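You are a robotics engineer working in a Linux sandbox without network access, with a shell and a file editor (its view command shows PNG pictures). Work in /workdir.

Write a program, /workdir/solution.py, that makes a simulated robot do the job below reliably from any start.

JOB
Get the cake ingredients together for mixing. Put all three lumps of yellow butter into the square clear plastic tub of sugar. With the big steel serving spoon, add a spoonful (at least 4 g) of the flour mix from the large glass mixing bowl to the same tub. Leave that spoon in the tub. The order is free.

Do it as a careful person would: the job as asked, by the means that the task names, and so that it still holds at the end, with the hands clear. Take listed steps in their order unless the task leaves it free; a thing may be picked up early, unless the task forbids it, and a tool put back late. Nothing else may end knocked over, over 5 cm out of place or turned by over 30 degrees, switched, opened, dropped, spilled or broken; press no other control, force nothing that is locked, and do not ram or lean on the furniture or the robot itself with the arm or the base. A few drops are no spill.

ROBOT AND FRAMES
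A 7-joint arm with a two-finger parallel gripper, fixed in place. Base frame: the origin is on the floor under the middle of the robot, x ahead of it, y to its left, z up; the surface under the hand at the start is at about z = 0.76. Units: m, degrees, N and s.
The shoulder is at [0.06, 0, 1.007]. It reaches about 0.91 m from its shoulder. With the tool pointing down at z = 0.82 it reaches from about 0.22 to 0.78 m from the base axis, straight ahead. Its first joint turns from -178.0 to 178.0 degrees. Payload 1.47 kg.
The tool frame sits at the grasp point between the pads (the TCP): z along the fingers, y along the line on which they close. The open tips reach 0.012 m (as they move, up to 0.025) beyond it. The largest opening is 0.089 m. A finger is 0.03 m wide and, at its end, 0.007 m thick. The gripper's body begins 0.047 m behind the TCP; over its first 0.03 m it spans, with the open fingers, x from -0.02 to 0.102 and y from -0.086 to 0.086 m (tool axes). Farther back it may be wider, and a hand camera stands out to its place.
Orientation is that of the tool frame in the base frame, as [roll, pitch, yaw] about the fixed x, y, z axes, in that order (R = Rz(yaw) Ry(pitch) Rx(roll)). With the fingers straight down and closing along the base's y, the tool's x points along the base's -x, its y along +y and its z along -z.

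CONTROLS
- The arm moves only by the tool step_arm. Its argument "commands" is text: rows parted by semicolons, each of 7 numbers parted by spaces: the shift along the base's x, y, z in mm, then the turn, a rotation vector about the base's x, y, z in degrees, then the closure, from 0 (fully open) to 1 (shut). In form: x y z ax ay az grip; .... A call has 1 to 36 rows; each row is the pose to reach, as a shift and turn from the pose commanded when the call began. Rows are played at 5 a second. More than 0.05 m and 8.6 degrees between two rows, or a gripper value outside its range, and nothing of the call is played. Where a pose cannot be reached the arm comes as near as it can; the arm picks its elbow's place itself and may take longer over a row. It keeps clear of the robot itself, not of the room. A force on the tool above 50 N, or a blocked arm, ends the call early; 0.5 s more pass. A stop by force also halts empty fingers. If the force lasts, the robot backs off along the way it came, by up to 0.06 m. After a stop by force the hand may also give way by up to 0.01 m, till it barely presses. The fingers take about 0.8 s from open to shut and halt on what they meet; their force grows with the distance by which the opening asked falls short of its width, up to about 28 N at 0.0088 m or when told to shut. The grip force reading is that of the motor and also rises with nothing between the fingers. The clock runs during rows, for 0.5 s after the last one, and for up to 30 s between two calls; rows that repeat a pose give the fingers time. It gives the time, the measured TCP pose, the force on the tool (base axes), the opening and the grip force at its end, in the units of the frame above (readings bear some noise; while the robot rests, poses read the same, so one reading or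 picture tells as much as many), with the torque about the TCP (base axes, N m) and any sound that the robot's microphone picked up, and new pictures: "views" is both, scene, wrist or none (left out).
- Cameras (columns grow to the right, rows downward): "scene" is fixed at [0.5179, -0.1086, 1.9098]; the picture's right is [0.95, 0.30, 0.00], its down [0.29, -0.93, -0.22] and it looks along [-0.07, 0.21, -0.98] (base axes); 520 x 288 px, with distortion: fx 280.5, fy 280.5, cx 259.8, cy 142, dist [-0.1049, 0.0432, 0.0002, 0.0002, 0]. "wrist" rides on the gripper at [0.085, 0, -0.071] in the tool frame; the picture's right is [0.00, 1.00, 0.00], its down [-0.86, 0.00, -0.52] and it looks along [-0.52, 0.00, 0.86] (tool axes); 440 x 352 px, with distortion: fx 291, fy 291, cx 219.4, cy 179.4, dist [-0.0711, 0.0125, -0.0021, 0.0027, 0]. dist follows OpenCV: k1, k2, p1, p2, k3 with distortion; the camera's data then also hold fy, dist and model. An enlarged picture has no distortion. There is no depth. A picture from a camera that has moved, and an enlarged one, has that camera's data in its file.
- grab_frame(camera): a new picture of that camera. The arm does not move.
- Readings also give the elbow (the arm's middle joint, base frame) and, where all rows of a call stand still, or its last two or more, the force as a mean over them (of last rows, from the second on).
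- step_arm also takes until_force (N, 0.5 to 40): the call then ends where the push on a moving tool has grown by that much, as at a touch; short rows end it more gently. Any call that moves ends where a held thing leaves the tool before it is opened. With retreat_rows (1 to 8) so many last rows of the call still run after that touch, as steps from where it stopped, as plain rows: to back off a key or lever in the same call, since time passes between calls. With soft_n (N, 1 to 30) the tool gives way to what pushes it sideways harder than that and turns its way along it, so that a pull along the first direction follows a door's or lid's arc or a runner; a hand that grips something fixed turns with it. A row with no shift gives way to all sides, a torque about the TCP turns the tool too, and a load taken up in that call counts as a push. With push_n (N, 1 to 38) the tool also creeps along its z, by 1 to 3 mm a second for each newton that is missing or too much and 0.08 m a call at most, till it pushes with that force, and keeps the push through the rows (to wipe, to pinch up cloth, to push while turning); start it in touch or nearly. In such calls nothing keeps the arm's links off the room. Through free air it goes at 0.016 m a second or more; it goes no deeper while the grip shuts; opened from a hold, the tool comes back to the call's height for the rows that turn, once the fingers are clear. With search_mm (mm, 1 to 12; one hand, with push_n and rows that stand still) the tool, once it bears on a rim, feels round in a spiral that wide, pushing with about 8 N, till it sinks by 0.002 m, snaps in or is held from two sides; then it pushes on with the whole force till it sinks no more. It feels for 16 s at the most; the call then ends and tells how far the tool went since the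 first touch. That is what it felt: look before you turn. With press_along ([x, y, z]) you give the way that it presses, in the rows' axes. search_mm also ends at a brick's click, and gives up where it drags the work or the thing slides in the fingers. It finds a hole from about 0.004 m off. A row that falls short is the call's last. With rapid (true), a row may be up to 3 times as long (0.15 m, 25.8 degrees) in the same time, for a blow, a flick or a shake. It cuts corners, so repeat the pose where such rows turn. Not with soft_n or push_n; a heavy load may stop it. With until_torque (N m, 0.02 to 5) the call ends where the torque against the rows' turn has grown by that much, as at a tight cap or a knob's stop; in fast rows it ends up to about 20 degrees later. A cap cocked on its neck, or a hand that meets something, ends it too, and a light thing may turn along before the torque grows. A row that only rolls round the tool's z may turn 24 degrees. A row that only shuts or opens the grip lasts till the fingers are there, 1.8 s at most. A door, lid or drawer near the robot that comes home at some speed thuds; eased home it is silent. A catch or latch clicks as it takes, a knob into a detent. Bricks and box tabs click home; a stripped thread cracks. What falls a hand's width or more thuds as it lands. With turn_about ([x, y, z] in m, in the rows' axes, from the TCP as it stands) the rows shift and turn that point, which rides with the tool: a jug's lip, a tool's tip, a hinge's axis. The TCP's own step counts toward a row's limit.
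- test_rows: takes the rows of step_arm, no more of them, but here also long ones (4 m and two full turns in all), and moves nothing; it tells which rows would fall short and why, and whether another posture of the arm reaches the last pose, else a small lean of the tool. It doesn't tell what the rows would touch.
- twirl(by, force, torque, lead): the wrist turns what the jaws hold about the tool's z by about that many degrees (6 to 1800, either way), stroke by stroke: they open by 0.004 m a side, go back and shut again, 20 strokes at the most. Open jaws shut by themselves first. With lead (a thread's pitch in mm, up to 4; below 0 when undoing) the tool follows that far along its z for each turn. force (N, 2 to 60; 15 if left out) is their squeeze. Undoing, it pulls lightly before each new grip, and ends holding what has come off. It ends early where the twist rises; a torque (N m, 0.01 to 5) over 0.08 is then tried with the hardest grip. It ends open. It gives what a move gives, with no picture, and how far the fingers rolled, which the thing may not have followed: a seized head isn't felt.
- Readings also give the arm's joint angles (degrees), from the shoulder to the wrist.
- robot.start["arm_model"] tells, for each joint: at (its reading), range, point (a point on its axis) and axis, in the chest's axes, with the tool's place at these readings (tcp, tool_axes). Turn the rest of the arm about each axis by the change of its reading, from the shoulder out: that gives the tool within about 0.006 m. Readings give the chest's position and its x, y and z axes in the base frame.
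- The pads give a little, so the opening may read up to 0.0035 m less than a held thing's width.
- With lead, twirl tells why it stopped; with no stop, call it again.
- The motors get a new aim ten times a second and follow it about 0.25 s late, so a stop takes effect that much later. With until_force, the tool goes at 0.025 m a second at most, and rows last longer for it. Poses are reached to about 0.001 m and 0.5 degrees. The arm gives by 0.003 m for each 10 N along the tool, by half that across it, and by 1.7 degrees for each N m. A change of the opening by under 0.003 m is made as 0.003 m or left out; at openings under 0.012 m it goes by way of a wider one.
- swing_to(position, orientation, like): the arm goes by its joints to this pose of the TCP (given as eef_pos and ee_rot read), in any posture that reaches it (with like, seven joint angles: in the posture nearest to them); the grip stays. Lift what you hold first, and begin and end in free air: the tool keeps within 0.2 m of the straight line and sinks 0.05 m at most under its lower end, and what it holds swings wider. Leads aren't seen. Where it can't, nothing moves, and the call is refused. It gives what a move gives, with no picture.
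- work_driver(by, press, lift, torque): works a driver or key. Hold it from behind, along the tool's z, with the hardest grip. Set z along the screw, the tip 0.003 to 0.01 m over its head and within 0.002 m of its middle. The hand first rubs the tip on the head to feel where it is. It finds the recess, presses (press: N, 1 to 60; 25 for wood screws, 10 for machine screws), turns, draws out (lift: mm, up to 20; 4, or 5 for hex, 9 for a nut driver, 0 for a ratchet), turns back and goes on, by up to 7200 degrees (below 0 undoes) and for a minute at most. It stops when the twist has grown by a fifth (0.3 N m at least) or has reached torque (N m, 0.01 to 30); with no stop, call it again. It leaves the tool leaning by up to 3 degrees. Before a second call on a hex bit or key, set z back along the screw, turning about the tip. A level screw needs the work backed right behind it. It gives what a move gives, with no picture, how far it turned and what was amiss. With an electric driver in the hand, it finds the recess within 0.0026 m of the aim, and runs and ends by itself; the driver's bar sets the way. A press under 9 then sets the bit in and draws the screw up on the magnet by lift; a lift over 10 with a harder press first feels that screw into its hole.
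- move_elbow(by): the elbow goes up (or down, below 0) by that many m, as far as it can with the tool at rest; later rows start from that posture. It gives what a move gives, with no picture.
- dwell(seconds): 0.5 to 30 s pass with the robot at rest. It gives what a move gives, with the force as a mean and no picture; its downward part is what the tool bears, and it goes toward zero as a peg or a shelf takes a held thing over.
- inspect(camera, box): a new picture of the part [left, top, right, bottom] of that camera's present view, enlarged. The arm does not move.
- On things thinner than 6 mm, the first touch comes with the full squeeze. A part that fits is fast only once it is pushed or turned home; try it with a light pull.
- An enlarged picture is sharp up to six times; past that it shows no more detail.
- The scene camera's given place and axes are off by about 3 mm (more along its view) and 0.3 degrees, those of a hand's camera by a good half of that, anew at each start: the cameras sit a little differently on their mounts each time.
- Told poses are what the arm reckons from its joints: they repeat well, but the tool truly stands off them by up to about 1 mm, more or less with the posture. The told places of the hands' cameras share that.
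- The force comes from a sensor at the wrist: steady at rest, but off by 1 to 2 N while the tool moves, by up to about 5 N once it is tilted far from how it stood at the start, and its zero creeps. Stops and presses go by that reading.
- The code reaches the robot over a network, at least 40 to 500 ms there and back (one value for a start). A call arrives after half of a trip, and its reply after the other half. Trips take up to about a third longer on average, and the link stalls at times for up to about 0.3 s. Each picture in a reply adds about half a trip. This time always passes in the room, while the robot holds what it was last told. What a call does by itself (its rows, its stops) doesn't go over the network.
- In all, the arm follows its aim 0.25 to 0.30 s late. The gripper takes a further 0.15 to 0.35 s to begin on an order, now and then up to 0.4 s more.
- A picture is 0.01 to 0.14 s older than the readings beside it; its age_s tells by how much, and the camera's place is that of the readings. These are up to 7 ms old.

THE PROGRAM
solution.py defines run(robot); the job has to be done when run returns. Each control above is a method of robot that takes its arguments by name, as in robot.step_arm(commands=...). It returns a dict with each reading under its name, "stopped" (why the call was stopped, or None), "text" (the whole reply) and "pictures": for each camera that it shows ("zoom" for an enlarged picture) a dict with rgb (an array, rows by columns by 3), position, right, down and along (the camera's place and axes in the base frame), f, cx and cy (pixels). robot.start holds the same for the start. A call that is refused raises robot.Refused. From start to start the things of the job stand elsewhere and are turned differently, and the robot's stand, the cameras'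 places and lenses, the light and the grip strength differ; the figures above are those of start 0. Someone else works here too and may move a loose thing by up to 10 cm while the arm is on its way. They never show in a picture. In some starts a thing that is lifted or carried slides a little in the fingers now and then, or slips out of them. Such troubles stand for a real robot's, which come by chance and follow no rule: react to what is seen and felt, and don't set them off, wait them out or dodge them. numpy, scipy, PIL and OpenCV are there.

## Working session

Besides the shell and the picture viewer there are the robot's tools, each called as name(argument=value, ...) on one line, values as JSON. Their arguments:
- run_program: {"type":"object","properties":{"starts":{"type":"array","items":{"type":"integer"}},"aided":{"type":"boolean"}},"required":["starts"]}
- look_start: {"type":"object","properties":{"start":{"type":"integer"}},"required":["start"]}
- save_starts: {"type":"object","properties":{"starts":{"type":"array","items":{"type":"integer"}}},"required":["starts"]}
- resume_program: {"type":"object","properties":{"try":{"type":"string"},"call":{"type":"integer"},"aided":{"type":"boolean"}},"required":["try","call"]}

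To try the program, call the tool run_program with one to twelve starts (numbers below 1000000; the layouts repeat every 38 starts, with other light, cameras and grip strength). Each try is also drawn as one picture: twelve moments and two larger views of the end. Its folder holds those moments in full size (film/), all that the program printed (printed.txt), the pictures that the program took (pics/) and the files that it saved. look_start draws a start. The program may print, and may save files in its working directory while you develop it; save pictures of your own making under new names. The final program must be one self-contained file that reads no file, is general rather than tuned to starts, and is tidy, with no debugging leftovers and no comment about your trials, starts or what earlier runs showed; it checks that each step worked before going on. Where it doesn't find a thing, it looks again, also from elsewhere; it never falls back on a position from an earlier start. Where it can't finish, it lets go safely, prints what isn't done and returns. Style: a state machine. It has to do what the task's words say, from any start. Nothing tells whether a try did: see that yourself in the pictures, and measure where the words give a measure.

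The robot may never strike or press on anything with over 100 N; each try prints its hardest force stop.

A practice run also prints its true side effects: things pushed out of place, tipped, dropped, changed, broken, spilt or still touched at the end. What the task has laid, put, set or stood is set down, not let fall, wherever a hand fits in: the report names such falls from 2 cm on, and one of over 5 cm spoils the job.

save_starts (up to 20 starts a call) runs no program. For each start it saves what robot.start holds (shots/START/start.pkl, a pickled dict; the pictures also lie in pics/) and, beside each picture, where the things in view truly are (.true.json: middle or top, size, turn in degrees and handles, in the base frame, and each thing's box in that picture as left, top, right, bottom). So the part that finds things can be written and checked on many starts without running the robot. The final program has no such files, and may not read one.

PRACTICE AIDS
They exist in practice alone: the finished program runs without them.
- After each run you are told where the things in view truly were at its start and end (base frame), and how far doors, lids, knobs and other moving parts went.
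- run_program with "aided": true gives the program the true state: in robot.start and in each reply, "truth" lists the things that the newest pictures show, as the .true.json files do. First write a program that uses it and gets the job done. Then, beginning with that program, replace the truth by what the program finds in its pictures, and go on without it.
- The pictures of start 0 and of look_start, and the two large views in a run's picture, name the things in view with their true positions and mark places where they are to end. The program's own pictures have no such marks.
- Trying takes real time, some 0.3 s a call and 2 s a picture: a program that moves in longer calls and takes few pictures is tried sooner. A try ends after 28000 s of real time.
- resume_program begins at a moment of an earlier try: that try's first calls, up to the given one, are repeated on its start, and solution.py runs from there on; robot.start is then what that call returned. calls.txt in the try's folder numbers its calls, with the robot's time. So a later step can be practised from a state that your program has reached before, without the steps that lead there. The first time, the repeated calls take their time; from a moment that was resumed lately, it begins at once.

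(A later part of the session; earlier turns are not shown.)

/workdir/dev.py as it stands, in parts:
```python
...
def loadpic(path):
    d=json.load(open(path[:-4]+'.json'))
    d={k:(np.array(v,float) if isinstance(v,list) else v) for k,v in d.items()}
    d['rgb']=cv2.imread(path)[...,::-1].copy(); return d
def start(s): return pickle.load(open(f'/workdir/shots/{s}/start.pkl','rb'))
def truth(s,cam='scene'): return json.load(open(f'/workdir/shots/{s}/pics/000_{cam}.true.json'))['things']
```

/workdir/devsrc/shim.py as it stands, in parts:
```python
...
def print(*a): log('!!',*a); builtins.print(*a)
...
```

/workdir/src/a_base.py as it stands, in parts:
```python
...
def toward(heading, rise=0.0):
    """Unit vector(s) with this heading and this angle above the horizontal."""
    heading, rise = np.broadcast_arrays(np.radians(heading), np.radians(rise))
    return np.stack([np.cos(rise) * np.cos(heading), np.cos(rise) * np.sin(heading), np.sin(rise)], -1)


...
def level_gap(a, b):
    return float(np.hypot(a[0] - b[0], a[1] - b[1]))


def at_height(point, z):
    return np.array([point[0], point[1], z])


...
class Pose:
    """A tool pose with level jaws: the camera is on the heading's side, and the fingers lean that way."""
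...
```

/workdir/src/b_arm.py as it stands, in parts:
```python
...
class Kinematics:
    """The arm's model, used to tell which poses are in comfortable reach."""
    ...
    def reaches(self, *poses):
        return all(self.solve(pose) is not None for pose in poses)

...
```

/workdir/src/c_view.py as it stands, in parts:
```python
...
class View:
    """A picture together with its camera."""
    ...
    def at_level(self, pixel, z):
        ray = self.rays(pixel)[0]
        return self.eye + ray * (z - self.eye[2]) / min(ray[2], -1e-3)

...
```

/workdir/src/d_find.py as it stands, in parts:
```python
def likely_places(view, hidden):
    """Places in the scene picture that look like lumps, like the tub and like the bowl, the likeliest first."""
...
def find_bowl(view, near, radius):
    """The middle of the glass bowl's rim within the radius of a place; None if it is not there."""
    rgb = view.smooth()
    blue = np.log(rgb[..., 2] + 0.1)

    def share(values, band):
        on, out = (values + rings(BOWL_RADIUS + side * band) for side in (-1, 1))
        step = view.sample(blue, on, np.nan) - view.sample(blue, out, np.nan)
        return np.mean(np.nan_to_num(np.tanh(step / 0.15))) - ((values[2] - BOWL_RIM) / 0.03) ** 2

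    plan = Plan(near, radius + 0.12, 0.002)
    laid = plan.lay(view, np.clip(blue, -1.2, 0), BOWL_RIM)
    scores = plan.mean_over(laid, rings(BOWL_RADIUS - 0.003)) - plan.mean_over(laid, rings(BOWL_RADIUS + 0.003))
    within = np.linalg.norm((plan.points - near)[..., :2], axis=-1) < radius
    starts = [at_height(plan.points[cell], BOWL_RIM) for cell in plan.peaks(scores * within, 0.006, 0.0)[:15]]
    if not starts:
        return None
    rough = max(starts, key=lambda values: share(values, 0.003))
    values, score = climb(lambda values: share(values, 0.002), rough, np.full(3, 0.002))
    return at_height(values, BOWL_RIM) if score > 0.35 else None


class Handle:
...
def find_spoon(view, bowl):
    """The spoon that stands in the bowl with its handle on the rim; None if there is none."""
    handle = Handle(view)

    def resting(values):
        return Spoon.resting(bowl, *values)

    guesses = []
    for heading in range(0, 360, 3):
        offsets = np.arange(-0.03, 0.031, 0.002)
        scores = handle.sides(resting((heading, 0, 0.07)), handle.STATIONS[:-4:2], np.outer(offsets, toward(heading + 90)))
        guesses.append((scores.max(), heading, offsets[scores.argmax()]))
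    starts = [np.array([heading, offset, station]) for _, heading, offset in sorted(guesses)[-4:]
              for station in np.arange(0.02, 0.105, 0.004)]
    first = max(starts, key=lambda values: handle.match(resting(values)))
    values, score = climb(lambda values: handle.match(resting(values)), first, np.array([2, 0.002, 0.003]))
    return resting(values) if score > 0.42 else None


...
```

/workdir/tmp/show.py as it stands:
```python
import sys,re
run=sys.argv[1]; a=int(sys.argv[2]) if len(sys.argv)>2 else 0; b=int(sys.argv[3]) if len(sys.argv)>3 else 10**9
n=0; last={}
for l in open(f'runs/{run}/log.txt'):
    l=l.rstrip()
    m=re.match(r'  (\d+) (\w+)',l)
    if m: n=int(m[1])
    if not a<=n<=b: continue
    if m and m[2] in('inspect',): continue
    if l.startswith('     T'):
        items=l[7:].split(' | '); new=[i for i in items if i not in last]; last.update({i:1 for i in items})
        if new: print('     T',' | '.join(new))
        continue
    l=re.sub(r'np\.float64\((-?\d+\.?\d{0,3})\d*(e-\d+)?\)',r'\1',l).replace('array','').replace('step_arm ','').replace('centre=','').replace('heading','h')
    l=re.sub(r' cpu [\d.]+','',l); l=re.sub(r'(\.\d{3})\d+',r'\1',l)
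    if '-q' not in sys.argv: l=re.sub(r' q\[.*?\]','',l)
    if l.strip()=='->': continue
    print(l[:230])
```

```bash
cd /workdir; python3 tmp/show.py 012_start3 22 42; ls runs/012_start3/pics | head -30; python3 tmp/show.py 012_start10 0 60 | cut -c1-200; python3 tmp/show.py 012_start9 60 95 | tail -22
```

```text
  22 grab_frame wrist
     T piece [0.565, 0.407, 0.784] y69.0 t0 | tub [0.555, 0.093, 0.831] y40.0 t0 | piece [0.49, 0.414, 0.789] y73.0 t0 | piece [0.621, 0.222, 0.782] y-11.0 t0 | spoon [0.702, -0.11, 0.833] y-173.0 t33
   -> (Lump(([0.492, 0.416, 0.789]), yaw=-12.797, half=(0.026, 0.020, 0.028)), (Pose(p=([0.496, 0.415, 0.802]), h=-12.797, lean=-15.0), 0.041))
STATE grip_lump
  23 t65.5 p[0.495, 0.415, 0.857] rot[-179.9, 15.0, -12.9] F[-0.9, 0.0, -0.1] gap 0.066 sq 0.0
  24 t68.8 p[0.495, 0.415, 0.802] rot[-179.9, 15.0, -12.9] F[-0.7, 0.1, 0.0] gap 0.066 sq 0.1
  25 grab_frame wrist
!! grip_lump: the lump is not between the fingers; looking again
STATE size_up_lump
  26 t73.9 p[0.494, 0.413, 1.010] rot[179.7, -20.1, 43.6] F[0.1, 1.0, 0.2] gap 0.066 sq 0.1
  27 grab_frame wrist
   -> (Lump(([0.493, 0.416, 0.789]), yaw=78.325, half=(0.020, 0.026, 0.028)), (Pose(p=([0.496, 0.415, 0.802]), h=348.325, lean=-15.0), 0.041))
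STATE grip_lump
  28 t79.6 p[0.496, 0.415, 0.857] rot[179.9, 14.9, -11.8] F[-0.9, -0.3, 0.0] gap 0.066 sq 0.0
  29 t82.9 p[0.496, 0.414, 0.802] rot[180.0, 14.9, -11.8] F[-0.6, 0.3, 0.2] gap 0.066 sq 0.2
  30 grab_frame wrist
!! grip_lump: the lump is not between the fingers; looking again
STATE size_up_lump
  31 t88.1 p[0.494, 0.413, 1.009] rot[179.8, -19.9, 43.7] F[0.3, 0.9, 0.4] gap 0.066 sq 0.0
  32 grab_frame wrist
   -> (Lump(([0.493, 0.416, 0.788]), yaw=167.169, half=(0.026, 0.020, 0.028)), (Pose(p=([0.496, 0.415, 0.802]), h=347.169, lean=-15.0), 0.041))
STATE grip_lump
  33 t94.1 p[0.495, 0.415, 0.856] rot[-179.9, 14.9, -12.9] F[-0.4, 0.0, 0.2] gap 0.066 sq 0.2
  34 t97.4 p[0.496, 0.415, 0.801] rot[-179.9, 14.9, -12.9] F[-0.8, 0.1, -0.2] gap 0.066 sq 0.1
  35 grab_frame wrist
!! grip_lump: the lump is not between the fingers; looking again
STATE size_up_lump
  36 t102.7 p[0.494, 0.413, 1.010] rot[179.9, -20.1, 43.7] F[0.2, 0.7, 0.7] gap 0.066 sq 0.1
  37 grab_frame wrist
   -> (Lump(([0.493, 0.416, 0.789]), yaw=77.132, half=(0.020, 0.026, 0.028)), (Pose(p=([0.496, 0.415, 0.802]), h=347.132, lean=-15.0), 0.041))
STATE grip_lump
  38 t108.2 p[0.495, 0.414, 0.856] rot[-179.8, 15.1, -12.6] F[-0.8, 0.2, 0.0] gap 0.066 sq 0.1
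  39 t111.5 p[0.496, 0.415, 0.802] rot[-179.8, 15.1, -12.6] F[-0.7, 0.1, 0.1] gap 0.066 sq 0.0
  40 grab_frame wrist
!! grip_lump: the lump is not between the fingers; looking again
STATE size_up_lump
  41 t116.7 p[0.493, 0.414, 1.009] rot[-179.8, -19.7, 43.7] F[0.3, 1.0, 0.3] gap 0.066 sq 0.1
  42 grab_frame wrist
   -> (Lump(([0.493, 0.416, 0.789]), yaw=168.251, half=(0.026, 0.020, 0.028)), (Pose(p=([0.496, 0.415, 0.802]), h=348.251, lean=-15.0), 0.041))
STATE grip_lump
000_scene.json
000_scene.png
000_wrist.json
000_wrist.png
003_scene.json
003_scene.png
004_zoom.json
004_zoom.png
005_zoom.json
005_zoom.png
006_zoom.json
006_zoom.png
009_wrist.json
009_wrist.png
013_wrist.json
013_wrist.png
016_wrist.json
016_wrist.png
020_wrist.json
020_wrist.png
023_wrist.json
023_wrist.png
027_wrist.json
027_wrist.png
030_wrist.json
030_wrist.png
034_wrist.json
034_wrist.png
037_wrist.json
037_wrist.png
STATE survey
  1 t8.0 p[0.275, -0.358, 1.101] rot[-179.8, -9.7, -57.3] F[-0.2, 0.0, -0.2] gap 0.088 sq 0.0
  2 t9.0 p[0.273, -0.362, 1.1] rot[-179.8, -9.8, -59.7] F[0.0, -0.1, 0.0] gap 0.088 sq 0.0
  3 move_elbow t10.3 p[0.272, -0.362, 1.100] rot[-179.8, -9.8, -59.7] F[0.0, -0.1, 0.0] gap 0.088 sq 0.1
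  4 grab_frame scene
     T piece [0.529, 0.471, 0.784] y84.0 t0 | tub [0.492, 0.192, 0.831] y-125.0 t0 | piece [0.691, 0.305, 0.789] y103.0 t0 | piece [0.712, 0.499, 0.782] y-33.0 t0 | spoon [0.752, -0.01, 0.833] y-173.0
   -> (Tub(([0.487, 0.19 , 0.902]), yaw=-35.577, score=0.914), ([ 0.698, -0.017,  0.866]), ([0.52 , 0.46 , 0.784]), 0)
STATE size_up_lump
  8 t19.0 p[0.523, 0.463, 1.01] rot[-179.9, -20.1, 45.1] F[0.0, -0.1, 0.0] gap 0.088 sq 0.0
  9 grab_frame wrist
   -> (Lump(([0.529, 0.474, 0.782]), yaw=173.187, half=(0.019, 0.020, 0.021)), (Pose(p=([0.529, 0.474, 0.796]), h=428.187, lean=0.0), 0.041))
STATE grip_lump
  10 t23.0 p[0.529, 0.472, 0.850] rot[-179.9, 0.0, 68.3] F[0.1, -0.2, 0.0] gap 0.064 sq 0.1
  11 t26.0 p[0.529, 0.473, 0.795] rot[-179.9, 0.0, 68.3] F[-0.1, -0.2, 0.0] gap 0.064 sq 0.1
  12 grab_frame wrist
  13 t27.7 p[0.529, 0.473, 0.796] rot[-179.9, 0.0, 68.3] F[-0.1, 0.0, 0.2] gap 0.040 sq 0.1
  14 t29.0 p[0.529, 0.473, 0.796] rot[-179.9, 0.0, 68.3] F[0.1, -0.1, 0.2] gap 0.038 sq 0.6
  15 t30.3 p[0.529, 0.473, 0.796] rot[-180.0, 0.0, 68.3] F[-0.1, -0.2, 0.6] gap 0.036 sq 5.1
STATE carry_lump
  16 t31.9 p[0.529, 0.473, 0.811] rot[-179.9, 0.0, 68.3] F[0.1, -0.2, -0.6] gap 0.036 sq 5.5
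  17 t36.7 p[0.494, 0.191, 0.989] rot[179.8, -10.1, 9.5] F[0.0, 0.1, -0.5] gap 0.036 sq 5.4
  18 grab_frame wrist
     T piece [0.494, 0.19, 0.977] y25.0 t10
   -> Tub(([0.493, 0.193, 0.902]), yaw=-36.340, score=0.678)
STATE release_lump
  19 t39.9 p[0.500, 0.194, 0.952] rot[-180.0, -9.9, 8.8] F[-0.1, -0.1, -0.4] gap 0.036 sq 5.5
  20 t44.0 p[0.500, 0.193, 0.867] rot[-180.0, -9.9, 8.8] F[-0.1, -0.1, -0.2] gap 0.036 sq 5.7
  21 grab_frame wrist
     T piece [0.499, 0.193, 0.855] y24.0 t10
  22 t45.5 p[0.500, 0.194, 0.867] rot[-180.0, -9.9, 8.8] F[0.0, -0.1, 0.0] gap 0.047 sq 0.0
  23 t48.3 p[0.500, 0.194, 0.990] rot[-180.0, -9.9, 8.7] F[0.0, 0.0, 0.1] gap 0.047 sq 0.1
STATE survey
  24 t53.1 p[0.272, -0.363, 1.100] rot[179.9, -10.1, -59.5] F[0.3, 0.1, -0.1] gap 0.088 sq 0.1
  25 move_elbow t54.1 p[0.273, -0.362, 1.100] rot[179.8, -10.1, -59.4] F[0.1, 0.0, 0.1] gap 0.088 sq 0.1
  26 grab_frame scene
     T piece [0.499, 0.186, 0.802] y13.0 t17
   -> (Tub(([0.487, 0.19 , 0.902]), yaw=-35.432, score=0.915), ([ 0.698, -0.017,  0.866]), ([0.705, 0.49 , 0.784]), 68)
STATE size_up_lump
  29 t63.3 p[0.661, 0.456, 1.009] rot[-179.8, -20.0, 37.1] F[-0.1, -0.2, 0.0] gap 0.088 sq 0.0
  30 grab_frame wrist
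   -> (Lump(([0.711, 0.5  , 0.783]), yaw=-35.977, half=(0.020, 0.018, 0.022)), (Pose(p=([0.706, 0.497, 0.795]), h=39.022, lean=25.0), 0.043))
STATE grip_lump
  31 t66.9 p[0.706, 0.496, 0.850] rot[179.8, -24.9, 39.0] F[0.1, 0.1, -0.1] gap 0.067 sq 0.1
  32 t70.0 p[0.706, 0.496, 0.795] rot[179.8, -24.9, 39.0] F[0.0, 0.3, -0.3] gap 0.067 sq 0.0
  33 grab_frame wrist
     T piece [0.758, 0.524, 0.782] y-28.0 t0
!! grip_lump: the lump is not between the fingers; looking again
STATE size_up_lump
  34 t73.0 p[0.667, 0.454, 1.011] rot[180.0, -19.9, 37.1] F[0.0, 0.0, 0.2] gap 0.067 sq 0.0
  35 grab_frame wrist
!! size_up_lump: no way was found to grip the lump
STATE recover
  36 t79.4 p[0.667, 0.453, 1.044] rot[-179.9, -20.1, 36.6] F[0.1, 0.2, -0.2] gap 0.067 sq 0.1
     >> out of reach, approached as far as the arm can: row 4 (row 4: the arm is stretched; short by 0.004 m and 0.0 degrees)
!! recover: the arm did not reach its pose (it fell short)
STATE recover
  37 t80.5 p[0.665, 0.453, 1.047] rot[-179.9, -20.2, 36.6] F[-0.1, 0.1, -0.1] gap 0.067 sq 0.1
     >> out of reach, approached as far as the arm can: row 2 (row 2: the arm is stretched; short by 0.009 m and 0.0 degrees)
!! recover: the arm did not reach its pose (it fell short)
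STATE recover
  38 t81.5 p[0.664, 0.452, 1.052] rot[-179.9, -20.3, 36.6] F[0.1, 0.1, 0.0] gap 0.067 sq 0.0
     >> out of reach, approached as far as the arm can: row 2 (row 2: the arm is stretched; short by 0.008 m and 0.0 degrees)
!! recover: the arm did not reach its pose (it fell short)
STATE recover
  39 t82.5 p[0.663, 0.451, 1.056] rot[179.6, -20.4, 36.8] F[0.1, 0.1, 0.4] gap 0.067 sq 0.0
     >> out of reach, approached as far as the arm can: row 2 (row 2: the arm is stretched; short by 0.009 m and 0.0 degrees)
!! recover: the arm did not reach its pose (it fell short)
STATE recover
  40 t83.6 p[0.662, 0.451, 1.059] rot[-179.9, -20.4, 36.6] F[0.1, 0.5, -0.1] gap 0.067 sq 0.0
     >> out of reach, approached as far as the arm can: row 2 (row 2: the arm is stretched; short by 0.009 m and 0.0 degrees)
!! recover: the arm did not reach its pose (it fell short)
STATE recover
  41 t84.8 p[0.660, 0.450, 1.063] rot[-179.9, -20.3, 36.6] F[0.2, 0.1, 0.0] gap 0.067 sq 0.0
     >> out of reach, approached as far as the arm can: row 2 (row 2: the arm is stretched; short by 0.009 m and 0.0 degrees)
!! recover: the arm did not reach its pose (it fell short)
STATE recover
  42 t85.8 p[0.660, 0.449, 1.066] rot[180.0, -20.5, 36.6] F[-0.4, -0.1, 0.8] gap 0.067 sq 0.0
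     >> out of reach, approached as far as the arm can: row 2 (row 2: the arm is stretched; short by 0.009 m and 0.0 degrees)
!! recover: the arm did not reach its pose (it fell short)
STATE recover
  43 t86.9 p[0.658, 0.448, 1.070] rot[-179.9, -20.5, 36.7] F[0.1, 0.2, 0.0] gap 0.067 sq 0.0
     >> out of reach, approached as far as the arm can: row 2 (row 2: the arm is stretched; short by 0.009 m and 0.0 degrees)
!! recover: the arm did not reach its pose (it fell short)
STATE recover
  44 t87.9 p[0.657, 0.448, 1.074] rot[179.6, -20.7, 36.9] F[0.0, 0.0, -0.1] gap 0.067 sq 0.0
     >> out of reach, approached as far as the arm can: row 2 (row 2: the arm is stretched; short by 0.009 m and 0.0 degrees)
!! recover: the arm did not reach its pose (it fell short)
STATE recover
  45 t88.9 p[0.656, 0.447, 1.077] rot[-179.9, -20.7, 36.7] F[0.2, 0.1, -0.1] gap 0.067 sq 0.0
     >> out of reach, approached as far as the arm can: row 2 (row 2: the arm is stretched; short by 0.009 m and 0.0 degrees)
!! recover: the arm did not reach its pose (it fell short)
     >> out of reach, approached as far as the arm can: row 2 (row 2: the arm is stretched; short by 0.009 m and 0.0 degrees)
!! recover: the arm did not reach its pose (it fell short)
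STATE recover
  80 t154.7 p[0.529, 0.556, 1.113] rot[-179.8, -20.9, 49.9] F[0.3, 0.2, 0.4] gap 0.088 sq 0.0
     >> out of reach, approached as far as the arm can: row 2 (row 2: the arm is stretched; short by 0.009 m and 0.0 degrees)
!! recover: the arm did not reach its pose (it fell short)
STATE recover
  81 t155.7 p[0.527, 0.557, 1.116] rot[179.7, -21.0, 50.0] F[-0.4, 0.4, 0.1] gap 0.088 sq 0.1
     >> out of reach, approached as far as the arm can: row 2 (row 2: the arm is stretched; short by 0.009 m and 0.0 degrees)
!! recover: the arm did not reach its pose (it fell short)
STATE recover
  82 t156.7 p[0.526, 0.555, 1.12] rot[-179.9, -21.0, 49.8] F[-0.3, 0.4, 0.4] gap 0.088 sq 0.0
     >> out of reach, approached as far as the arm can: row 2 (row 2: the arm is stretched; short by 0.009 m and 0.0 degrees)
!! recover: the arm did not reach its pose (it fell short)
STATE recover
  83 t157.7 p[0.525, 0.554, 1.123] rot[-179.9, -21.1, 49.8] F[-0.8, 0.1, -0.3] gap 0.088 sq 0.0
     >> out of reach, approached as far as the arm can: row 2 (row 2: the arm is stretched; short by 0.009 m and 0.0 degrees)
!! recover: the arm did not reach its pose (it fell short)
STATE recover
  84 t158.7 p[0.524, 0.553, 1.127] rot[179.6, -21.3, 50.0] F[-0.6, 0.4, 0.2] gap 0.088 sq 0.1
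     >> out of reach, approached as far as the arm can: row 2 (row 2: the arm is stretched; short by 0.01 m and 0.0 degrees)
!! recover: the arm did not reach its pose (it fell short)
```

```bash
cd /workdir; cat montage.py dev.py tmp/pre.py
```

```text
import cv2, numpy as np, sys
def montage(ims, cols, labels=None):
    h=max(i.shape[0] for i in ims); w=max(i.shape[1] for i in ims)
    rows=(len(ims)+cols-1)//cols
    M=np.zeros((rows*h,cols*w,3),np.uint8)
    for k,i in enumerate(ims):
        i=i.copy()
        if labels: cv2.putText(i,str(labels[k]),(4,16),cv2.FONT_HERSHEY_SIMPLEX,0.55,(0,255,0),1)
        M[(k//cols)*h:(k//cols)*h+i.shape[0],(k%cols)*w:(k%cols)*w+i.shape[1]]=i
    return M
if __name__=='__main__':
    out=sys.argv[1]; cols=int(sys.argv[2]); fs=sys.argv[3:]
    cv2.imwrite(out,montage([cv2.imread(f) for f in fs],cols,[f[-28:] for f in fs]))
import json, glob, numpy as np, cv2, pickle
from montage import montage
def loadpic(path):
    d=json.load(open(path[:-4]+'.json'))
    d={k:(np.array(v,float) if isinstance(v,list) else v) for k,v in d.items()}
    d['rgb']=cv2.imread(path)[...,::-1].copy(); return d
def start(s): return pickle.load(open(f'/workdir/shots/{s}/start.pkl','rb'))
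def truth(s,cam='scene'): return json.load(open(f'/workdir/shots/{s}/pics/000_{cam}.true.json'))['things']
import sys; sys.path.insert(0,'/workdir')
from dev import *
import time
exec(''.join(open(f).read() for f in sorted(glob.glob('/workdir/src/[a-e]_*.py'))))
np.set_printoptions(precision=3,suppress=True,linewidth=180)
def view_of(d):
    v=View.__new__(View); v.__dict__.update(d['view']); v.rgb=v.rgb.astype(np.float32)/255; return v
DATA={int(f.split('start')[1].split('/')[0]):pickle.load(open(f,'rb')) for f in sorted(glob.glob('/workdir/runs/0*/data.pkl'))}
DATA={k:d for k,d in DATA.items() if 'tub1' in d}
def tr(d,n): return [t for t in d['truth'] if n in t['name']]
def bgr(v): return np.ascontiguousarray((v.rgb[...,::-1]*255).astype(np.uint8))
```

```bash
cd /workdir; python3 tmp/show.py 012_start9 66 74; ls runs/012_start9/pics | tail -4; python3 tmp/show.py 012_start6 0 60 | grep -B3 -A3 "not between"; ls runs/012_start6/pics/*wrist.png | tr '\n' ' '
```

```text
  66 t127.3 p[0.460, -0.009, 0.874] rot[179.8, 10.0, 72.0] F[-0.7, 0.5, 0.0] gap 0.045 sq 0.0
  67 t130.1 p[0.461, -0.009, 0.990] rot[-180.0, 10.0, 72.1] F[-0.4, 0.2, -0.3] gap 0.045 sq 0.1
STATE survey
  68 t135.9 p[0.131, -0.413, 1.100] rot[-180.0, -10.0, -80.3] F[-0.4, -0.2, -0.6] gap 0.088 sq 0.1
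  69 grab_frame scene
     T piece [0.499, -0.004, 0.796] y76.0 t95 | tub [0.468, 0.009, 0.831] y27.0 t0 | piece [0.45, 0.015, 0.804] y-108.0 t25 | piece [0.455, -0.024, 0.803] y-83.0 t9 | spoon [0.702, -0.26, 0.833] y-173.0 t33
   -> (Tub(([0.462, 0.011, 0.902]), yaw=26.763, score=0.951), ([0.613, 0.647, 0.866]), ([0.59 , 0.24 , 0.784]), 198)
STATE size_up_spoon
  71 t145.8 p[0.538, 0.561, 1.064] rot[179.6, -19.9, 49.5] F[-0.4, 0.4, 0.5] gap 0.088 sq 0.1
  72 t146.6 p[0.538, 0.561, 1.064] rot[179.7, -19.9, 49.5] F[-0.5, 0.6, 0.4] gap 0.088 sq 0.1
  73 grab_frame wrist
!! size_up_spoon: the spoon is not in the bowl
STATE recover
  74 t148.3 p[0.537, 0.560, 1.088] rot[-179.8, -20.0, 49.5] F[-0.7, 0.5, 0.4] gap 0.088 sq 0.1
     >> out of reach, approached as far as the arm can: row 4 (row 4: the arm is stretched; short by 0.013 m and 0.0 degrees)
!! recover: the arm did not reach its pose (it fell short)
STATE recover
088_zoom.json
088_zoom.png
092_wrist.json
092_wrist.png
  9 t18.7 p[0.649, 0.018, 0.855] rot[-179.7, 30.1, 38.1] F[0.1, 0.0, -0.4] gap 0.075 sq 0.0
  10 t21.8 p[0.649, 0.018, 0.800] rot[-179.7, 30.1, 38.1] F[0.0, -0.2, -0.6] gap 0.075 sq 0.0
  11 grab_frame wrist
!! grip_lump: the lump is not between the fingers; looking again
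STATE size_up_lump
  12 t26.7 p[0.637, 0.015, 1.010] rot[180.0, -20.0, 1.8] F[0.0, -0.4, -0.6] gap 0.075 sq 0.1
  13 grab_frame wrist
--
  14 t32.7 p[0.649, 0.018, 0.855] rot[179.9, 29.9, 38.2] F[0.1, 0.4, -0.5] gap 0.075 sq 0.0
  15 t35.9 p[0.649, 0.019, 0.800] rot[179.9, 29.8, 38.2] F[-0.1, -0.1, -0.3] gap 0.075 sq 0.0
  16 grab_frame wrist
!! grip_lump: the lump is not between the fingers; looking again
STATE size_up_lump
  17 t40.7 p[0.637, 0.015, 1.01] rot[180.0, -20.2, 1.5] F[0.2, -0.3, -0.2] gap 0.075 sq 0.1
  18 grab_frame wrist
runs/012_start6/pics/000_wrist.png runs/012_start6/pics/010_wrist.png runs/012_start6/pics/014_wrist.png runs/012_start6/pics/016_wrist.png runs/012_start6/pics/021_wrist.png runs/012_start6/pics/024_wrist.png runs/012_start6/pics/028_wrist.png runs/012_start6/pics/045_wrist.png runs/012_start6/pics/049_wrist.png runs/012_start6/pics/075_wrist.png runs/012_start6/pics/079_wrist.png runs/012_start6/pics/085_wrist.png runs/012_start6/pics/089_wrist.png runs/012_start6/pics/099_wrist.png runs/012_start6/pics/103_wrist.png runs/012_start6/pics/114_wrist.png runs/012_start6/pics/117_wrist.png runs/012_start6/pics/127_wrist.png runs/012_start6/pics/131_wrist.png runs/012_start6/pics/142_wrist.png runs/012_start6/pics/146_wrist.png runs/012_start6/pics/153_wrist.png runs/012_start6/pics/156_wrist.png runs/012_start6/pics/159_wrist.png runs/012_start6/pics/161_wrist.png runs/012_start6/pics/163_wrist.png runs/012_start6/pics/167_wrist.png runs/012_start6/pics/176_wrist.png 
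```

```bash
cd /workdir; python3 montage.py tmp/m.png 3 runs/012_start3/pics/027_wrist.png runs/012_start3/pics/030_wrist.png runs/012_start6/pics/010_wrist.png runs/012_start6/pics/014_wrist.png runs/012_start9/pics/006_zoom.png runs/012_start9/pics/003_scene.png; ls runs/012_start9/pics | head -16 | tr '\n' ' '; python3 tmp/show.py 012_start6 0 60 | cut -c1-170 | grep -v "F\[" 
```

```text
000_scene.json 000_scene.png 000_wrist.json 000_wrist.png 004_scene.json 004_scene.png 005_zoom.json 005_zoom.png 006_zoom.json 006_zoom.png 007_zoom.json 007_zoom.png 010_wrist.json 010_wrist.png 014_wrist.json 014_wrist.png STATE survey
  3 grab_frame scene
     T piece [0.275, 0.17, 0.784] y104.0 t0 | tub [0.532, -0.023, 0.831] y73.0 t0 | piece [0.641, 0.014, 0.789] y-4.0 t0 | piece [0.763, 0.285, 0.782] y-143.0 t0 | spoon 
   -> (Tub(([ 0.536, -0.017,  0.902]), yaw=-17.022, score=0.965), ([ 0.657, -0.258,  0.866]), ([0.64 , 0.02 , 0.784]), 0)
STATE size_up_lump
  8 grab_frame wrist
   -> (Lump(([0.644, 0.015, 0.789]), yaw=-6.768, half=(0.020, 0.026, 0.028)), (Pose(p=([0.65 , 0.019, 0.801]), h=38.231, lean=-30.0), 0.052))
STATE grip_lump
  11 grab_frame wrist
!! grip_lump: the lump is not between the fingers; looking again
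STATE size_up_lump
  13 grab_frame wrist
   -> (Lump(([0.644, 0.014, 0.789]), yaw=173.309, half=(0.020, 0.026, 0.028)), (Pose(p=([0.65 , 0.019, 0.801]), h=398.309, lean=-30.0), 0.051))
STATE grip_lump
  16 grab_frame wrist
!! grip_lump: the lump is not between the fingers; looking again
STATE size_up_lump
  18 grab_frame wrist
   -> (Lump(([0.644, 0.014, 0.789]), yaw=-6.139, half=(0.020, 0.026, 0.028)), (Pose(p=([0.649, 0.019, 0.801]), h=38.860, lean=-30.0), 0.051))
STATE grip_lump
  21 grab_frame wrist
STATE carry_lump
!! carry_lump: the held thing slipped out of the fingers
STATE recover
STATE survey
  30 grab_frame scene
     T piece [0.641, 0.009, 0.789] y-13.0 t0
   -> (Tub(([ 0.536, -0.017,  0.902]), yaw=-17.097, score=0.965), ([ 0.657, -0.258,  0.866]), ([0.64 , 0.02 , 0.784]), 0)
STATE size_up_lump
  34 grab_frame wrist
   -> (Lump(([0.644, 0.011, 0.789]), yaw=163.822, half=(0.020, 0.026, 0.028)), (Pose(p=([0.65 , 0.015, 0.801]), h=403.822, lean=-30.0), 0.048))
STATE grip_lump
  37 grab_frame wrist
STATE carry_lump
!! carry_lump: the held thing slipped out of the fingers
STATE recover
STATE survey
  53 grab_frame scene
     T piece [0.674, 0.053, 0.785] y-43.0 t96
   -> (Tub(([ 0.536, -0.017,  0.902]), yaw=-17.126, score=0.965), ([ 0.657, -0.258,  0.866]), ([0.67 , 0.06 , 0.784]), 0)
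STATE size_up_lump
  57 grab_frame wrist
   -> (Lump(([0.675, 0.053, 0.793]), yaw=-28.981, half=(0.017, 0.030, 0.032)), (Pose(p=([0.675, 0.053, 0.807]), h=61.018, lean=0.0), 0.035))
STATE grip_lump
  60 grab_frame wrist[ WARN:0@0.073] global loadsave.cpp:275 findDecoder imread_('runs/012_start9/pics/003_scene.png'): can't open/read file: check file path/integrity
Traceback (most recent call last):
  File "/workdir/montage.py", line 13, in <module>
    cv2.imwrite(out,montage([cv2.imread(f) for f in fs],cols,[f[-28:] for f in fs]))
                    ~~~~~~~^^^^^^^^^^^^^^^^^^^^^^^^^^^^^^^^^^^^^^^^^^^^^^^^^^^^^^^^
  File "/workdir/montage.py", line 3, in montage
    h=max(i.shape[0] for i in ims); w=max(i.shape[1] for i in ims)
  File "/workdir/montage.py", line 3, in <genexpr>
    h=max(i.shape[0] for i in ims); w=max(i.shape[1] for i in ims)
          ^^^^^^^
AttributeError: 'NoneType' object has no attribute 'shape'
```

View /workdir/tmp/m.png

```text
The path /workdir/tmp/m.png does not exist. Please provide a valid path.
```

```bash
cd /workdir; python3 montage.py tmp/m.png 3 runs/012_start3/pics/027_wrist.png runs/012_start3/pics/030_wrist.png runs/012_start6/pics/010_wrist.png runs/012_start6/pics/014_wrist.png runs/012_start9/pics/006_zoom.png runs/012_start9/pics/004_scene.png
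```

```text
(no output)
```

View /workdir/tmp/m.png

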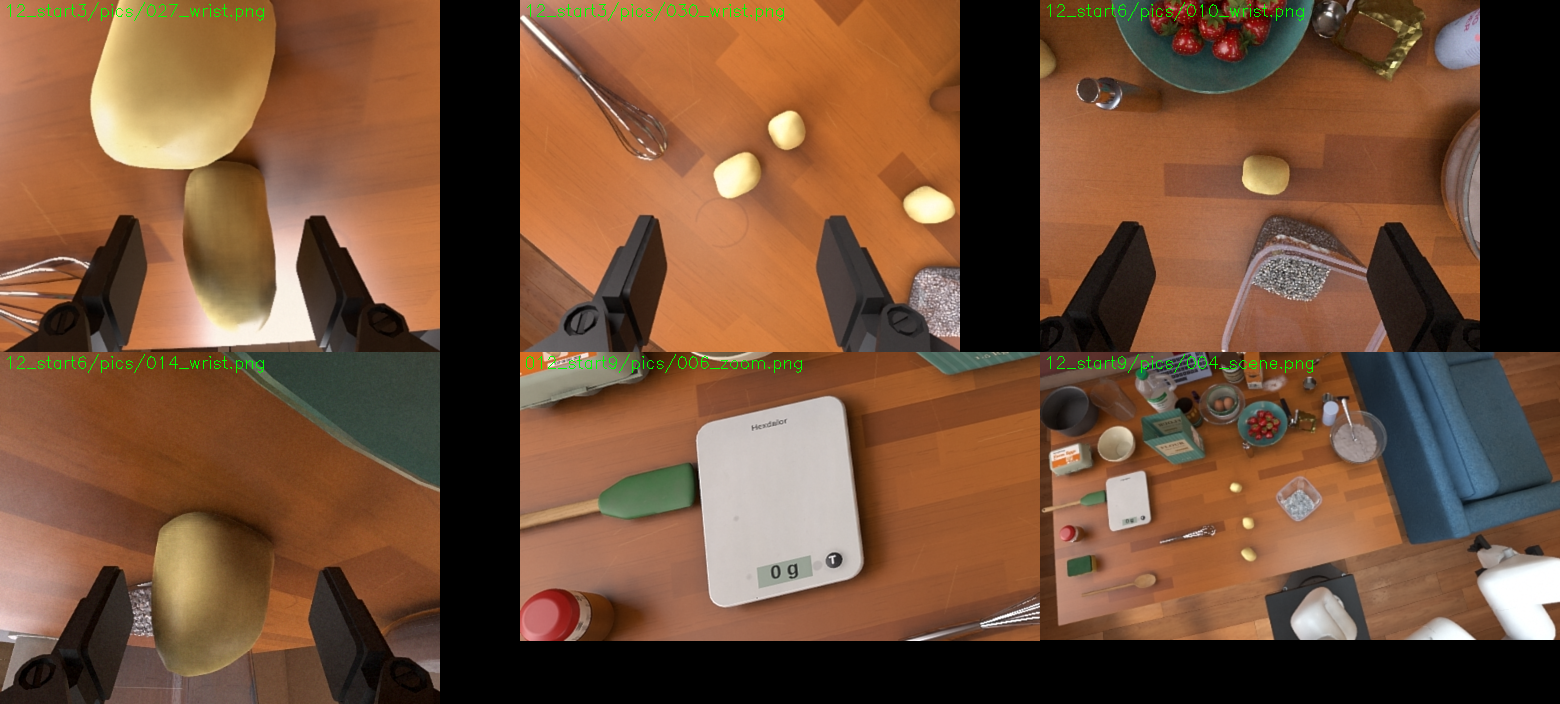

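```bash
cd /workdir; python3 tmp/show.py 012_start10 34 38 -q | grep " t7\| t8" | cut -c1-200; cat > tmp/r1.py <<'E'
exec(open('/workdir/tmp/pre.py').read())
st=start(10); m=Kinematics(st); print(st['arm_model']['range'], m.shoulder)
for S in (37,30,25,20):
    m.low[3]=S
    out=[]
    for lean in (0,15,25,35,45,55,65):
        for z in (0.795,):
            r=0.7
            while m.reaches(Pose(at_height(m.shoulder+r*toward(30),z),30,lean)): r+=0.005
            out.append(f"{lean}:{r-0.005:.3f}")
    print(S,out)
import collections
rs=[]
for s in range(38):
    for t in truth(s):
        if 'butter piece' in t['name']: rs.append(round(level_gap(t['centre'],m.shoulder),2))
print(sorted(rs)[:8],sorted(rs)[-12:])
E
python3 tmp/r1.py
```

```text
  34 t73.0 p[0.667, 0.454, 1.011] rot[180.0, -19.9, 37.1] F[0.0, 0.0, 0.2] gap 0.067 sq 0.0 q[32, 50, 11, 43, -9, 68, 3]
  36 t79.4 p[0.667, 0.453, 1.044] rot[-179.9, -20.1, 36.6] F[0.1, 0.2, -0.2] gap 0.067 sq 0.1 q[35, 57, 9, 24, -8, 79, 2]
  37 t80.5 p[0.665, 0.453, 1.047] rot[-179.9, -20.2, 36.6] F[-0.1, 0.1, -0.1] gap 0.067 sq 0.1 q[35, 57, 9, 24, -8, 79, 2]
  38 t81.5 p[0.664, 0.452, 1.052] rot[-179.9, -20.3, 36.6] F[0.1, 0.1, 0.0] gap 0.067 sq 0.0 q[35, 57, 8, 23, -8, 80, 2]
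[[-175.0, 175.0], [-116.0, 118.0], [-175.0, 175.0], [-3.0, 181.0], [-175.0, 175.0], [-95.0, 178.0], [-175.0, 175.0]] [ 0.06  -0.     1.007]
37 ['0:0.720', '15:0.780', '25:0.815', '35:0.845', '45:0.865', '55:0.875', '65:0.875']
30 ['0:0.720', '15:0.785', '25:0.820', '35:0.850', '45:0.870', '55:0.880', '65:0.875']
25 ['0:0.725', '15:0.785', '25:0.820', '35:0.850', '45:0.870', '55:0.880', '65:0.880']
20 ['0:0.725', '15:0.785', '25:0.820', '35:0.850', '45:0.870', '55:0.880', '65:0.880']
[0.27, 0.29, 0.3, 0.32, 0.32, 0.34, 0.35, 0.35] [0.75, 0.75, 0.76, 0.77, 0.78, 0.78, 0.78, 0.81, 0.82, 0.82, 0.84, 0.88]
```

```bash
cd /workdir; cat > tmp/b1.py <<'E'
exec(open('/workdir/tmp/pre.py').read())
src=open('/workdir/src/d_find.py').read().replace("return at_height(values, BOWL_RIM) if score > 0.35 else None","return at_height(values, BOWL_RIM), score").replace("return resting(values) if score > 0.42 else None","return resting(values), score")
exec(src)
for s in range(40):
    st=start(s); v=View(st['pictures']['scene']); m=Kinematics(st)
    l,t,b=likely_places(v,lambda p:False)
    tb=[x for x in truth(s) if 'mixing bowl' in x['name']]
    if not tb: print(s,'none'); continue
    out=[]
    for p in b[:3]:
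        r=find_bowl(v,p,0.06)
        out.append(f"{'T' if level_gap(p,tb[0]['centre'])<0.06 else 'f'}{r[1]:.2f}")
    print(s,*out,end=' | ')
print()
for f in sorted(glob.glob('runs/012*/pics/00*_zoom.png')):
    v=View(loadpic(f)); c=v.at_level(v.size/2,FLOUR); rad=np.linalg.norm(v.at_level(np.array([v.size[0]/2,0]),FLOUR)-c)
    if rad>0.165:
        b,sc=find_bowl(v,c,0.06); sp,s2=find_spoon(v,b); print(f[5:],b,round(sc,2),round(s2,2),round(sp.heading))
E
python3 tmp/b1.py
```

```text
0 T0.58 f0.25 f0.39 | 1 T0.60 f0.25 f0.28 | 2 T0.48 f0.18 f0.29 | 3 T0.87 f0.26 f0.27 | 4 T0.52 f0.19 f0.25 | 5 T0.43 f0.32 f0.26 | 6 T0.29 f0.48 f0.45 | 7 T0.40 f0.17 f0.38 | 8 T0.58 f0.25 f0.24 | 9 f0.49 T0.63 f0.45 | 10 T0.66 f0.20 f0.28 | 11 T0.73 f0.26 f0.38 | 12 T0.68 f0.39 f0.25 | 13 T0.89 f0.23 f0.46 | 14 T0.74 f0.24 f0.23 | 15 T0.70 f0.28 f0.21 | 16 T0.76 f0.36 f0.23 | 17 T0.79 f0.24 f0.30 | 18 T0.41 f0.23 f0.19 | 19 T0.54 f0.20 f0.34 | 20 T0.60 f0.27 f0.42 | 21 T0.83 f0.22 f0.25 | 22 T0.65 f0.27 f0.47 | 23 T0.78 f0.23 f0.21 | 24 f0.24 T0.60 f0.14 | 25 T0.71 f0.26 f0.26 | 26 T0.60 f0.48 f0.23 | 27 T0.70 f0.25 f0.20 | 28 T0.77 f0.33 f0.23 | 29 T0.82 f0.19 f0.21 | 30 T0.76 f0.33 | 31 T0.67 f0.22 f0.38 | 32 T0.75 f0.29 f0.28 | 33 T0.70 f0.21 f0.41 | 34 T0.79 f0.21 f0.21 | 35 f0.42 T0.64 f0.23 | 36 T0.71 f0.12 f0.29 | 37 T0.83 f0.33 f0.18 | 38 T0.67 f0.11 f0.19 | 39 T0.92 f0.16 f0.25 | 
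012_start1/pics/005_zoom.png [0.523 0.269 0.866] 0.2 0.29 318
012_start1/pics/006_zoom.png [ 0.655 -0.119  0.866] 0.95 0.69 7
012_start10/pics/006_zoom.png [0.461 0.158 0.866] 0.22 0.1 28
012_start10/pics/007_zoom.png [ 0.698 -0.017  0.866] 0.93 0.45 12
012_start2/pics/005_zoom.png [0.479 0.262 0.866] 0.2 0.37 245
012_start2/pics/006_zoom.png [ 0.646 -0.114  0.866] 0.8 0.67 6
012_start3/pics/004_zoom.png [0.519 0.071 0.866] 0.22 0.25 37
012_start3/pics/005_zoom.png [ 0.658 -0.114  0.866] 0.97 0.68 7
012_start4/pics/005_zoom.png [0.425 0.17  0.866] 0.19 0.12 21
012_start4/pics/006_zoom.png [ 0.649 -0.064  0.866] 0.89 0.67 7
012_start5/pics/005_zoom.png [0.488 0.22  0.866] 0.19 0.24 322
012_start5/pics/006_zoom.png [ 0.706 -0.02   0.866] 0.79 0.65 6
012_start6/pics/005_zoom.png [0.541 0.017 0.866] 0.19 0.13 266
012_start6/pics/006_zoom.png [ 0.657 -0.258  0.866] 0.96 0.73 7
012_start7/pics/006_zoom.png [ 0.648 -0.118  0.866] 0.8 0.45 7
012_start7/pics/007_zoom.png [0.466 0.056 0.866] 0.23 0.1 57
012_start7/pics/008_zoom.png [ 0.648 -0.118  0.866] 0.78 0.6 7
012_start8/pics/004_zoom.png [0.411 0.223 0.866] 0.25 0.12 6
012_start8/pics/005_zoom.png [ 0.653 -0.065  0.866] 0.52 0.63 6
012_start9/pics/005_zoom.png [0.462 0.049 0.866] 0.2 0.16 12
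012_start9/pics/006_zoom.png [0.613 0.648 0.866] 0.37 0.29 92
```

```bash
cd /workdir; for s in 1 2 4 6 7 8; do echo == $s; python3 tmp/show.py 012_start$s | awk '/STATE carry_spoon/{f=1} f' | grep -v "grab_frame\|STATE" | cut -c1-175 | sed 's/gap.*sq [0-9.]*//; s/piece [^|]*|//g; s/the commanded.*//' ; done
```

```text
== 1
  86 t190.7 p[0.629, 0.164, 0.963] rot[179.9, 1.0, -44.0] F[-0.5, 0.0, -0.2] 
     T  spoon [0.621, 0.172, 0.946] y136.0 t5
     T spoon [0.621, 0.173, 0.946] y136.0 t5
  89 t196.2 p[0.577, 0.214, 0.969] rot[179.9, -53.2, -43.7] F[-0.5, -0.1, -0.8] 
     T   spoon [0.583, 0.209, 0.95] y136.0 t56
     T spoon [0.583, 0.209, 0.951] y136.0 t56
  92 t200.0 p[0.577, 0.214, 0.945] rot[-180.0, -45.1, -43.9] F[0.2, -0.1, -0.6] 
  93 t202.1 p[0.576, 0.214, 0.925] rot[179.8, -45.0, -43.8] F[-0.4, 0.0, -1.0]  stopped in row 5: the force on the tool changed by as much as was asked; the c
  94 t203.9 p[0.585, 0.205, 0.917] rot[-179.8, -36.1, -44.0] F[-0.3, -0.6, -1.0] 
  95 t205.4 p[0.585, 0.206, 0.917] rot[-179.8, -36.1, -44.1] F[-0.9, -0.2, -0.3] 
  96 t209.4 p[0.560, 0.231, 1.066] rot[-179.8, -36.1, -44.0] F[-0.4, -0.2, -0.7] 
  97 t213.0 p[0.568, 0.226, 1.101] rot[-179.8, -20.3, 23.8] F[-0.6, 0.1, -0.2] 
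     T  tub [0.561, 0.232, 0.831] y92.0 t0 |   spoon [0.591, 
== 2
  112 t240.1 p[0.470, 0.276, 0.968] rot[-179.8, 1.0, 102.8] F[0.4, 0.3, -0.8] 
  113 t241.2 p[0.470, 0.276, 0.962] rot[-179.8, 1.0, 102.8] F[0.4, 0.2, -0.8] 
     T   spoon [0.473, 0.263, 0.945] y-77.0 t7
  116 t246.4 p[0.485, 0.206, 0.97] rot[180.0, -52.8, 102.6] F[0.6, 0.0, -1.2] 
     T  spoon [0.484, 0.212, 0.949] y-78.0 t60
  119 t249.8 p[0.486, 0.206, 0.945] rot[179.8, -45.1, 103.0] F[0.4, -0.1, -0.7] 
  120 t251.6 p[0.486, 0.206, 0.929] rot[179.7, -45.2, 103.0] F[0.6, 0.3, -1.0]  stopped in row 4: the force on the tool changed by as much as was asked; the c
  121 t253.4 p[0.482, 0.221, 0.918] rot[180.0, -33.9, 102.7] F[0.3, 0.0, -0.6] 
  122 t254.9 p[0.482, 0.221, 0.919] rot[180.0, -33.9, 102.7] F[1.1, -0.2, 0.4] 
  123 t258.8 p[0.49, 0.188, 1.068] rot[-179.6, -34.0, 102.5] F[0.1, 0.1, -0.3] 
  124 t262.6 p[0.490, 0.191, 1.100] rot[-179.8, -19.9, 23.8] F[0.7, 0.2, 0.1] 
     T  tub [0.495, 0.187, 0.831] y57.0 t0 |   spoon [0
== 4
  77 t158.8 p[0.518, 0.095, 0.962] rot[180.0, 1.1, -57.2] F[-0.1, 0.1, -0.7] 
     T  spoon [0.51, 0.106, 0.948] y123.0 t6
  80 t163.4 p[0.479, 0.155, 0.969] rot[-179.9, -53.0, -57.6] F[0.0, 0.3, -1.2] 
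     T  spoon [0.481, 0.152, 0.951] y123.0 t56
     T spoon [0.481, 0.151, 0.951] y123.0 t56
  83 t166.1 p[0.479, 0.155, 0.945] rot[179.8, -45.0, -57.3] F[0.0, 0.0, -0.9] 
  84 t168.4 p[0.478, 0.155, 0.916] rot[179.8, -44.9, -57.3] F[0.0, 0.3, -0.9]  stopped in row 6: the force on the tool changed by as much as was asked; the co
  85 t169.8 p[0.481, 0.151, 0.913] rot[-179.7, -39.8, -57.6] F[0.4, 0.0, -1.1] 
  86 t171.2 p[0.481, 0.151, 0.913] rot[-179.8, -39.8, -57.6] F[-0.1, 0.4, -0.3] 
  87 t175.0 p[0.460, 0.184, 1.060] rot[-179.7, -39.7, -57.6] F[-0.2, 0.4, -0.4] 
  88 t178.9 p[0.471, 0.170, 1.101] rot[179.8, -20.2, 22.4] F[0.0, 0.0, 0.0] 
     T  tub [0.466, 0.178, 0.831] y79.0 t0 |   spoon [0.
== 6
  132 t277.2 p[0.576, -0.092, 0.963] rot[-180.0, -7.1, -62.1] F[0.2, -0.2, -1.1] 
     T  spoon [0.571, -0.083, 0.945] y118.0 t9
  135 t282.5 p[0.542, -0.031, 0.968] rot[-179.7, -60.8, -62.1] F[0.0, -0.4, -1.1] 
     T spoon [0.546, -0.038, 0.949] y118.0 t62
  138 t285.9 p[0.540, -0.026, 0.953] rot[-179.6, -55.0, -62.2] F[-0.1, -0.6, -0.9] 
  139 t288.5 p[0.540, -0.026, 0.916] rot[-179.7, -55.0, -62.1] F[-0.2, -0.6, -0.6]  stopped in row 7: the force on the tool changed by as much as was asked; t
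  140 t290.6 p[0.545, -0.036, 0.910] rot[179.6, -46.9, -61.6] F[0.4, -1.4, -0.7] 
  141 t292.0 p[0.545, -0.036, 0.911] rot[179.7, -46.8, -61.6] F[0.1, -0.8, -0.7] 
  142 t296.0 p[0.524, 0.003, 1.052] rot[179.7, -46.8, -61.5] F[0.5, -0.6, -0.8] 
  143 t299.5 p[0.537, -0.016, 1.101] rot[179.9, -19.8, -2.1] F[0.4, -0.8, -0.4] 
     T   spoon [0.553, -0.05, 0.874] y118.0 t48
== 7
  102 t211.7 p[0.520, 0.171, 0.962] rot[-179.9, 1.0, 77.0] F[-0.7, -0.5, -0.8] 
     T spoon [0.518, 0.159, 0.947] y-103.0 t5
  105 t216.7 p[0.504, 0.101, 0.97] rot[-180.0, -52.8, 76.6] F[-0.3, -0.2, -0.2] 
     T  spoon [0.506, 0.107, 0.951] y-103.0 t56
  108 t219.9 p[0.504, 0.101, 0.944] rot[-179.9, -45.2, 76.8] F[-0.1, 0.9, -0.5] 
  109 t221.9 p[0.504, 0.101, 0.923] rot[180.0, -45.1, 77.0] F[0.2, -0.1, -1.0]  stopped in row 5: the force on the tool changed by as much as was asked; the c
  110 t223.6 p[0.506, 0.111, 0.918] rot[179.9, -36.9, 76.9] F[-0.2, 0.0, -0.6] 
  111 t225.1 p[0.506, 0.111, 0.918] rot[179.9, -36.9, 76.9] F[-0.2, 0.0, -0.1] 
  112 t229.1 p[0.498, 0.076, 1.065] rot[179.9, -36.9, 76.9] F[0.0, 0.1, 0.2] 
  113 t232.9 p[0.502, 0.086, 1.100] rot[-180.0, -19.8, 10.9] F[-0.2, -0.2, -0.1] 
     T  tub [0.502, 0.077, 0.831] y120.0 t0 |   spoon 
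== 8
  164 t323.1 p[0.502, 0.144, 0.963] rot[-180.0, 0.9, -54.7] F[0.1, 0.2, -0.7] 
     T  spoon [0.494, 0.156, 0.947] y125.0 t5
  167 t327.7 p[0.461, 0.203, 0.969] rot[-179.9, -53.1, -54.6] F[-3.1, 0.8, 0.4] 
     T spoon [0.464, 0.199, 0.949] y126.0 t57
  170 t330.5 p[0.461, 0.202, 0.946] rot[179.9, -45.2, -54.8] F[-2.0, 0.7, 0.1] 
  171 t332.8 p[0.461, 0.202, 0.913] rot[179.8, -45.2, -54.7] F[-1.9, 0.1, 0.9]  stopped in row 7: the force on the tool changed by as much as was asked; the c
  172 t334.2 p[0.462, 0.200, 0.912] rot[-179.7, -41.9, -55.1] F[-2.8, 1.0, 0.9]  stopped in row 4: the force on the tool changed by as much as was asked; the 
  173 t335.4 p[0.462, 0.200, 0.911] rot[-179.9, -42.4, -54.9] F[-2.6, 1.0, 0.5] 
  174 t339.2 p[0.439, 0.232, 1.056] rot[-179.9, -42.3, -54.9] F[-2.6, 1.0, 0.3] 
  175 t343.1 p[0.454, 0.216, 1.100] rot[179.9, -20.3, 28.9] F[-0.2, 0.1, 0.1] 
     T  tub [0.45, 0.223, 0.831] y84.0 t0 |   spoon [0.
```

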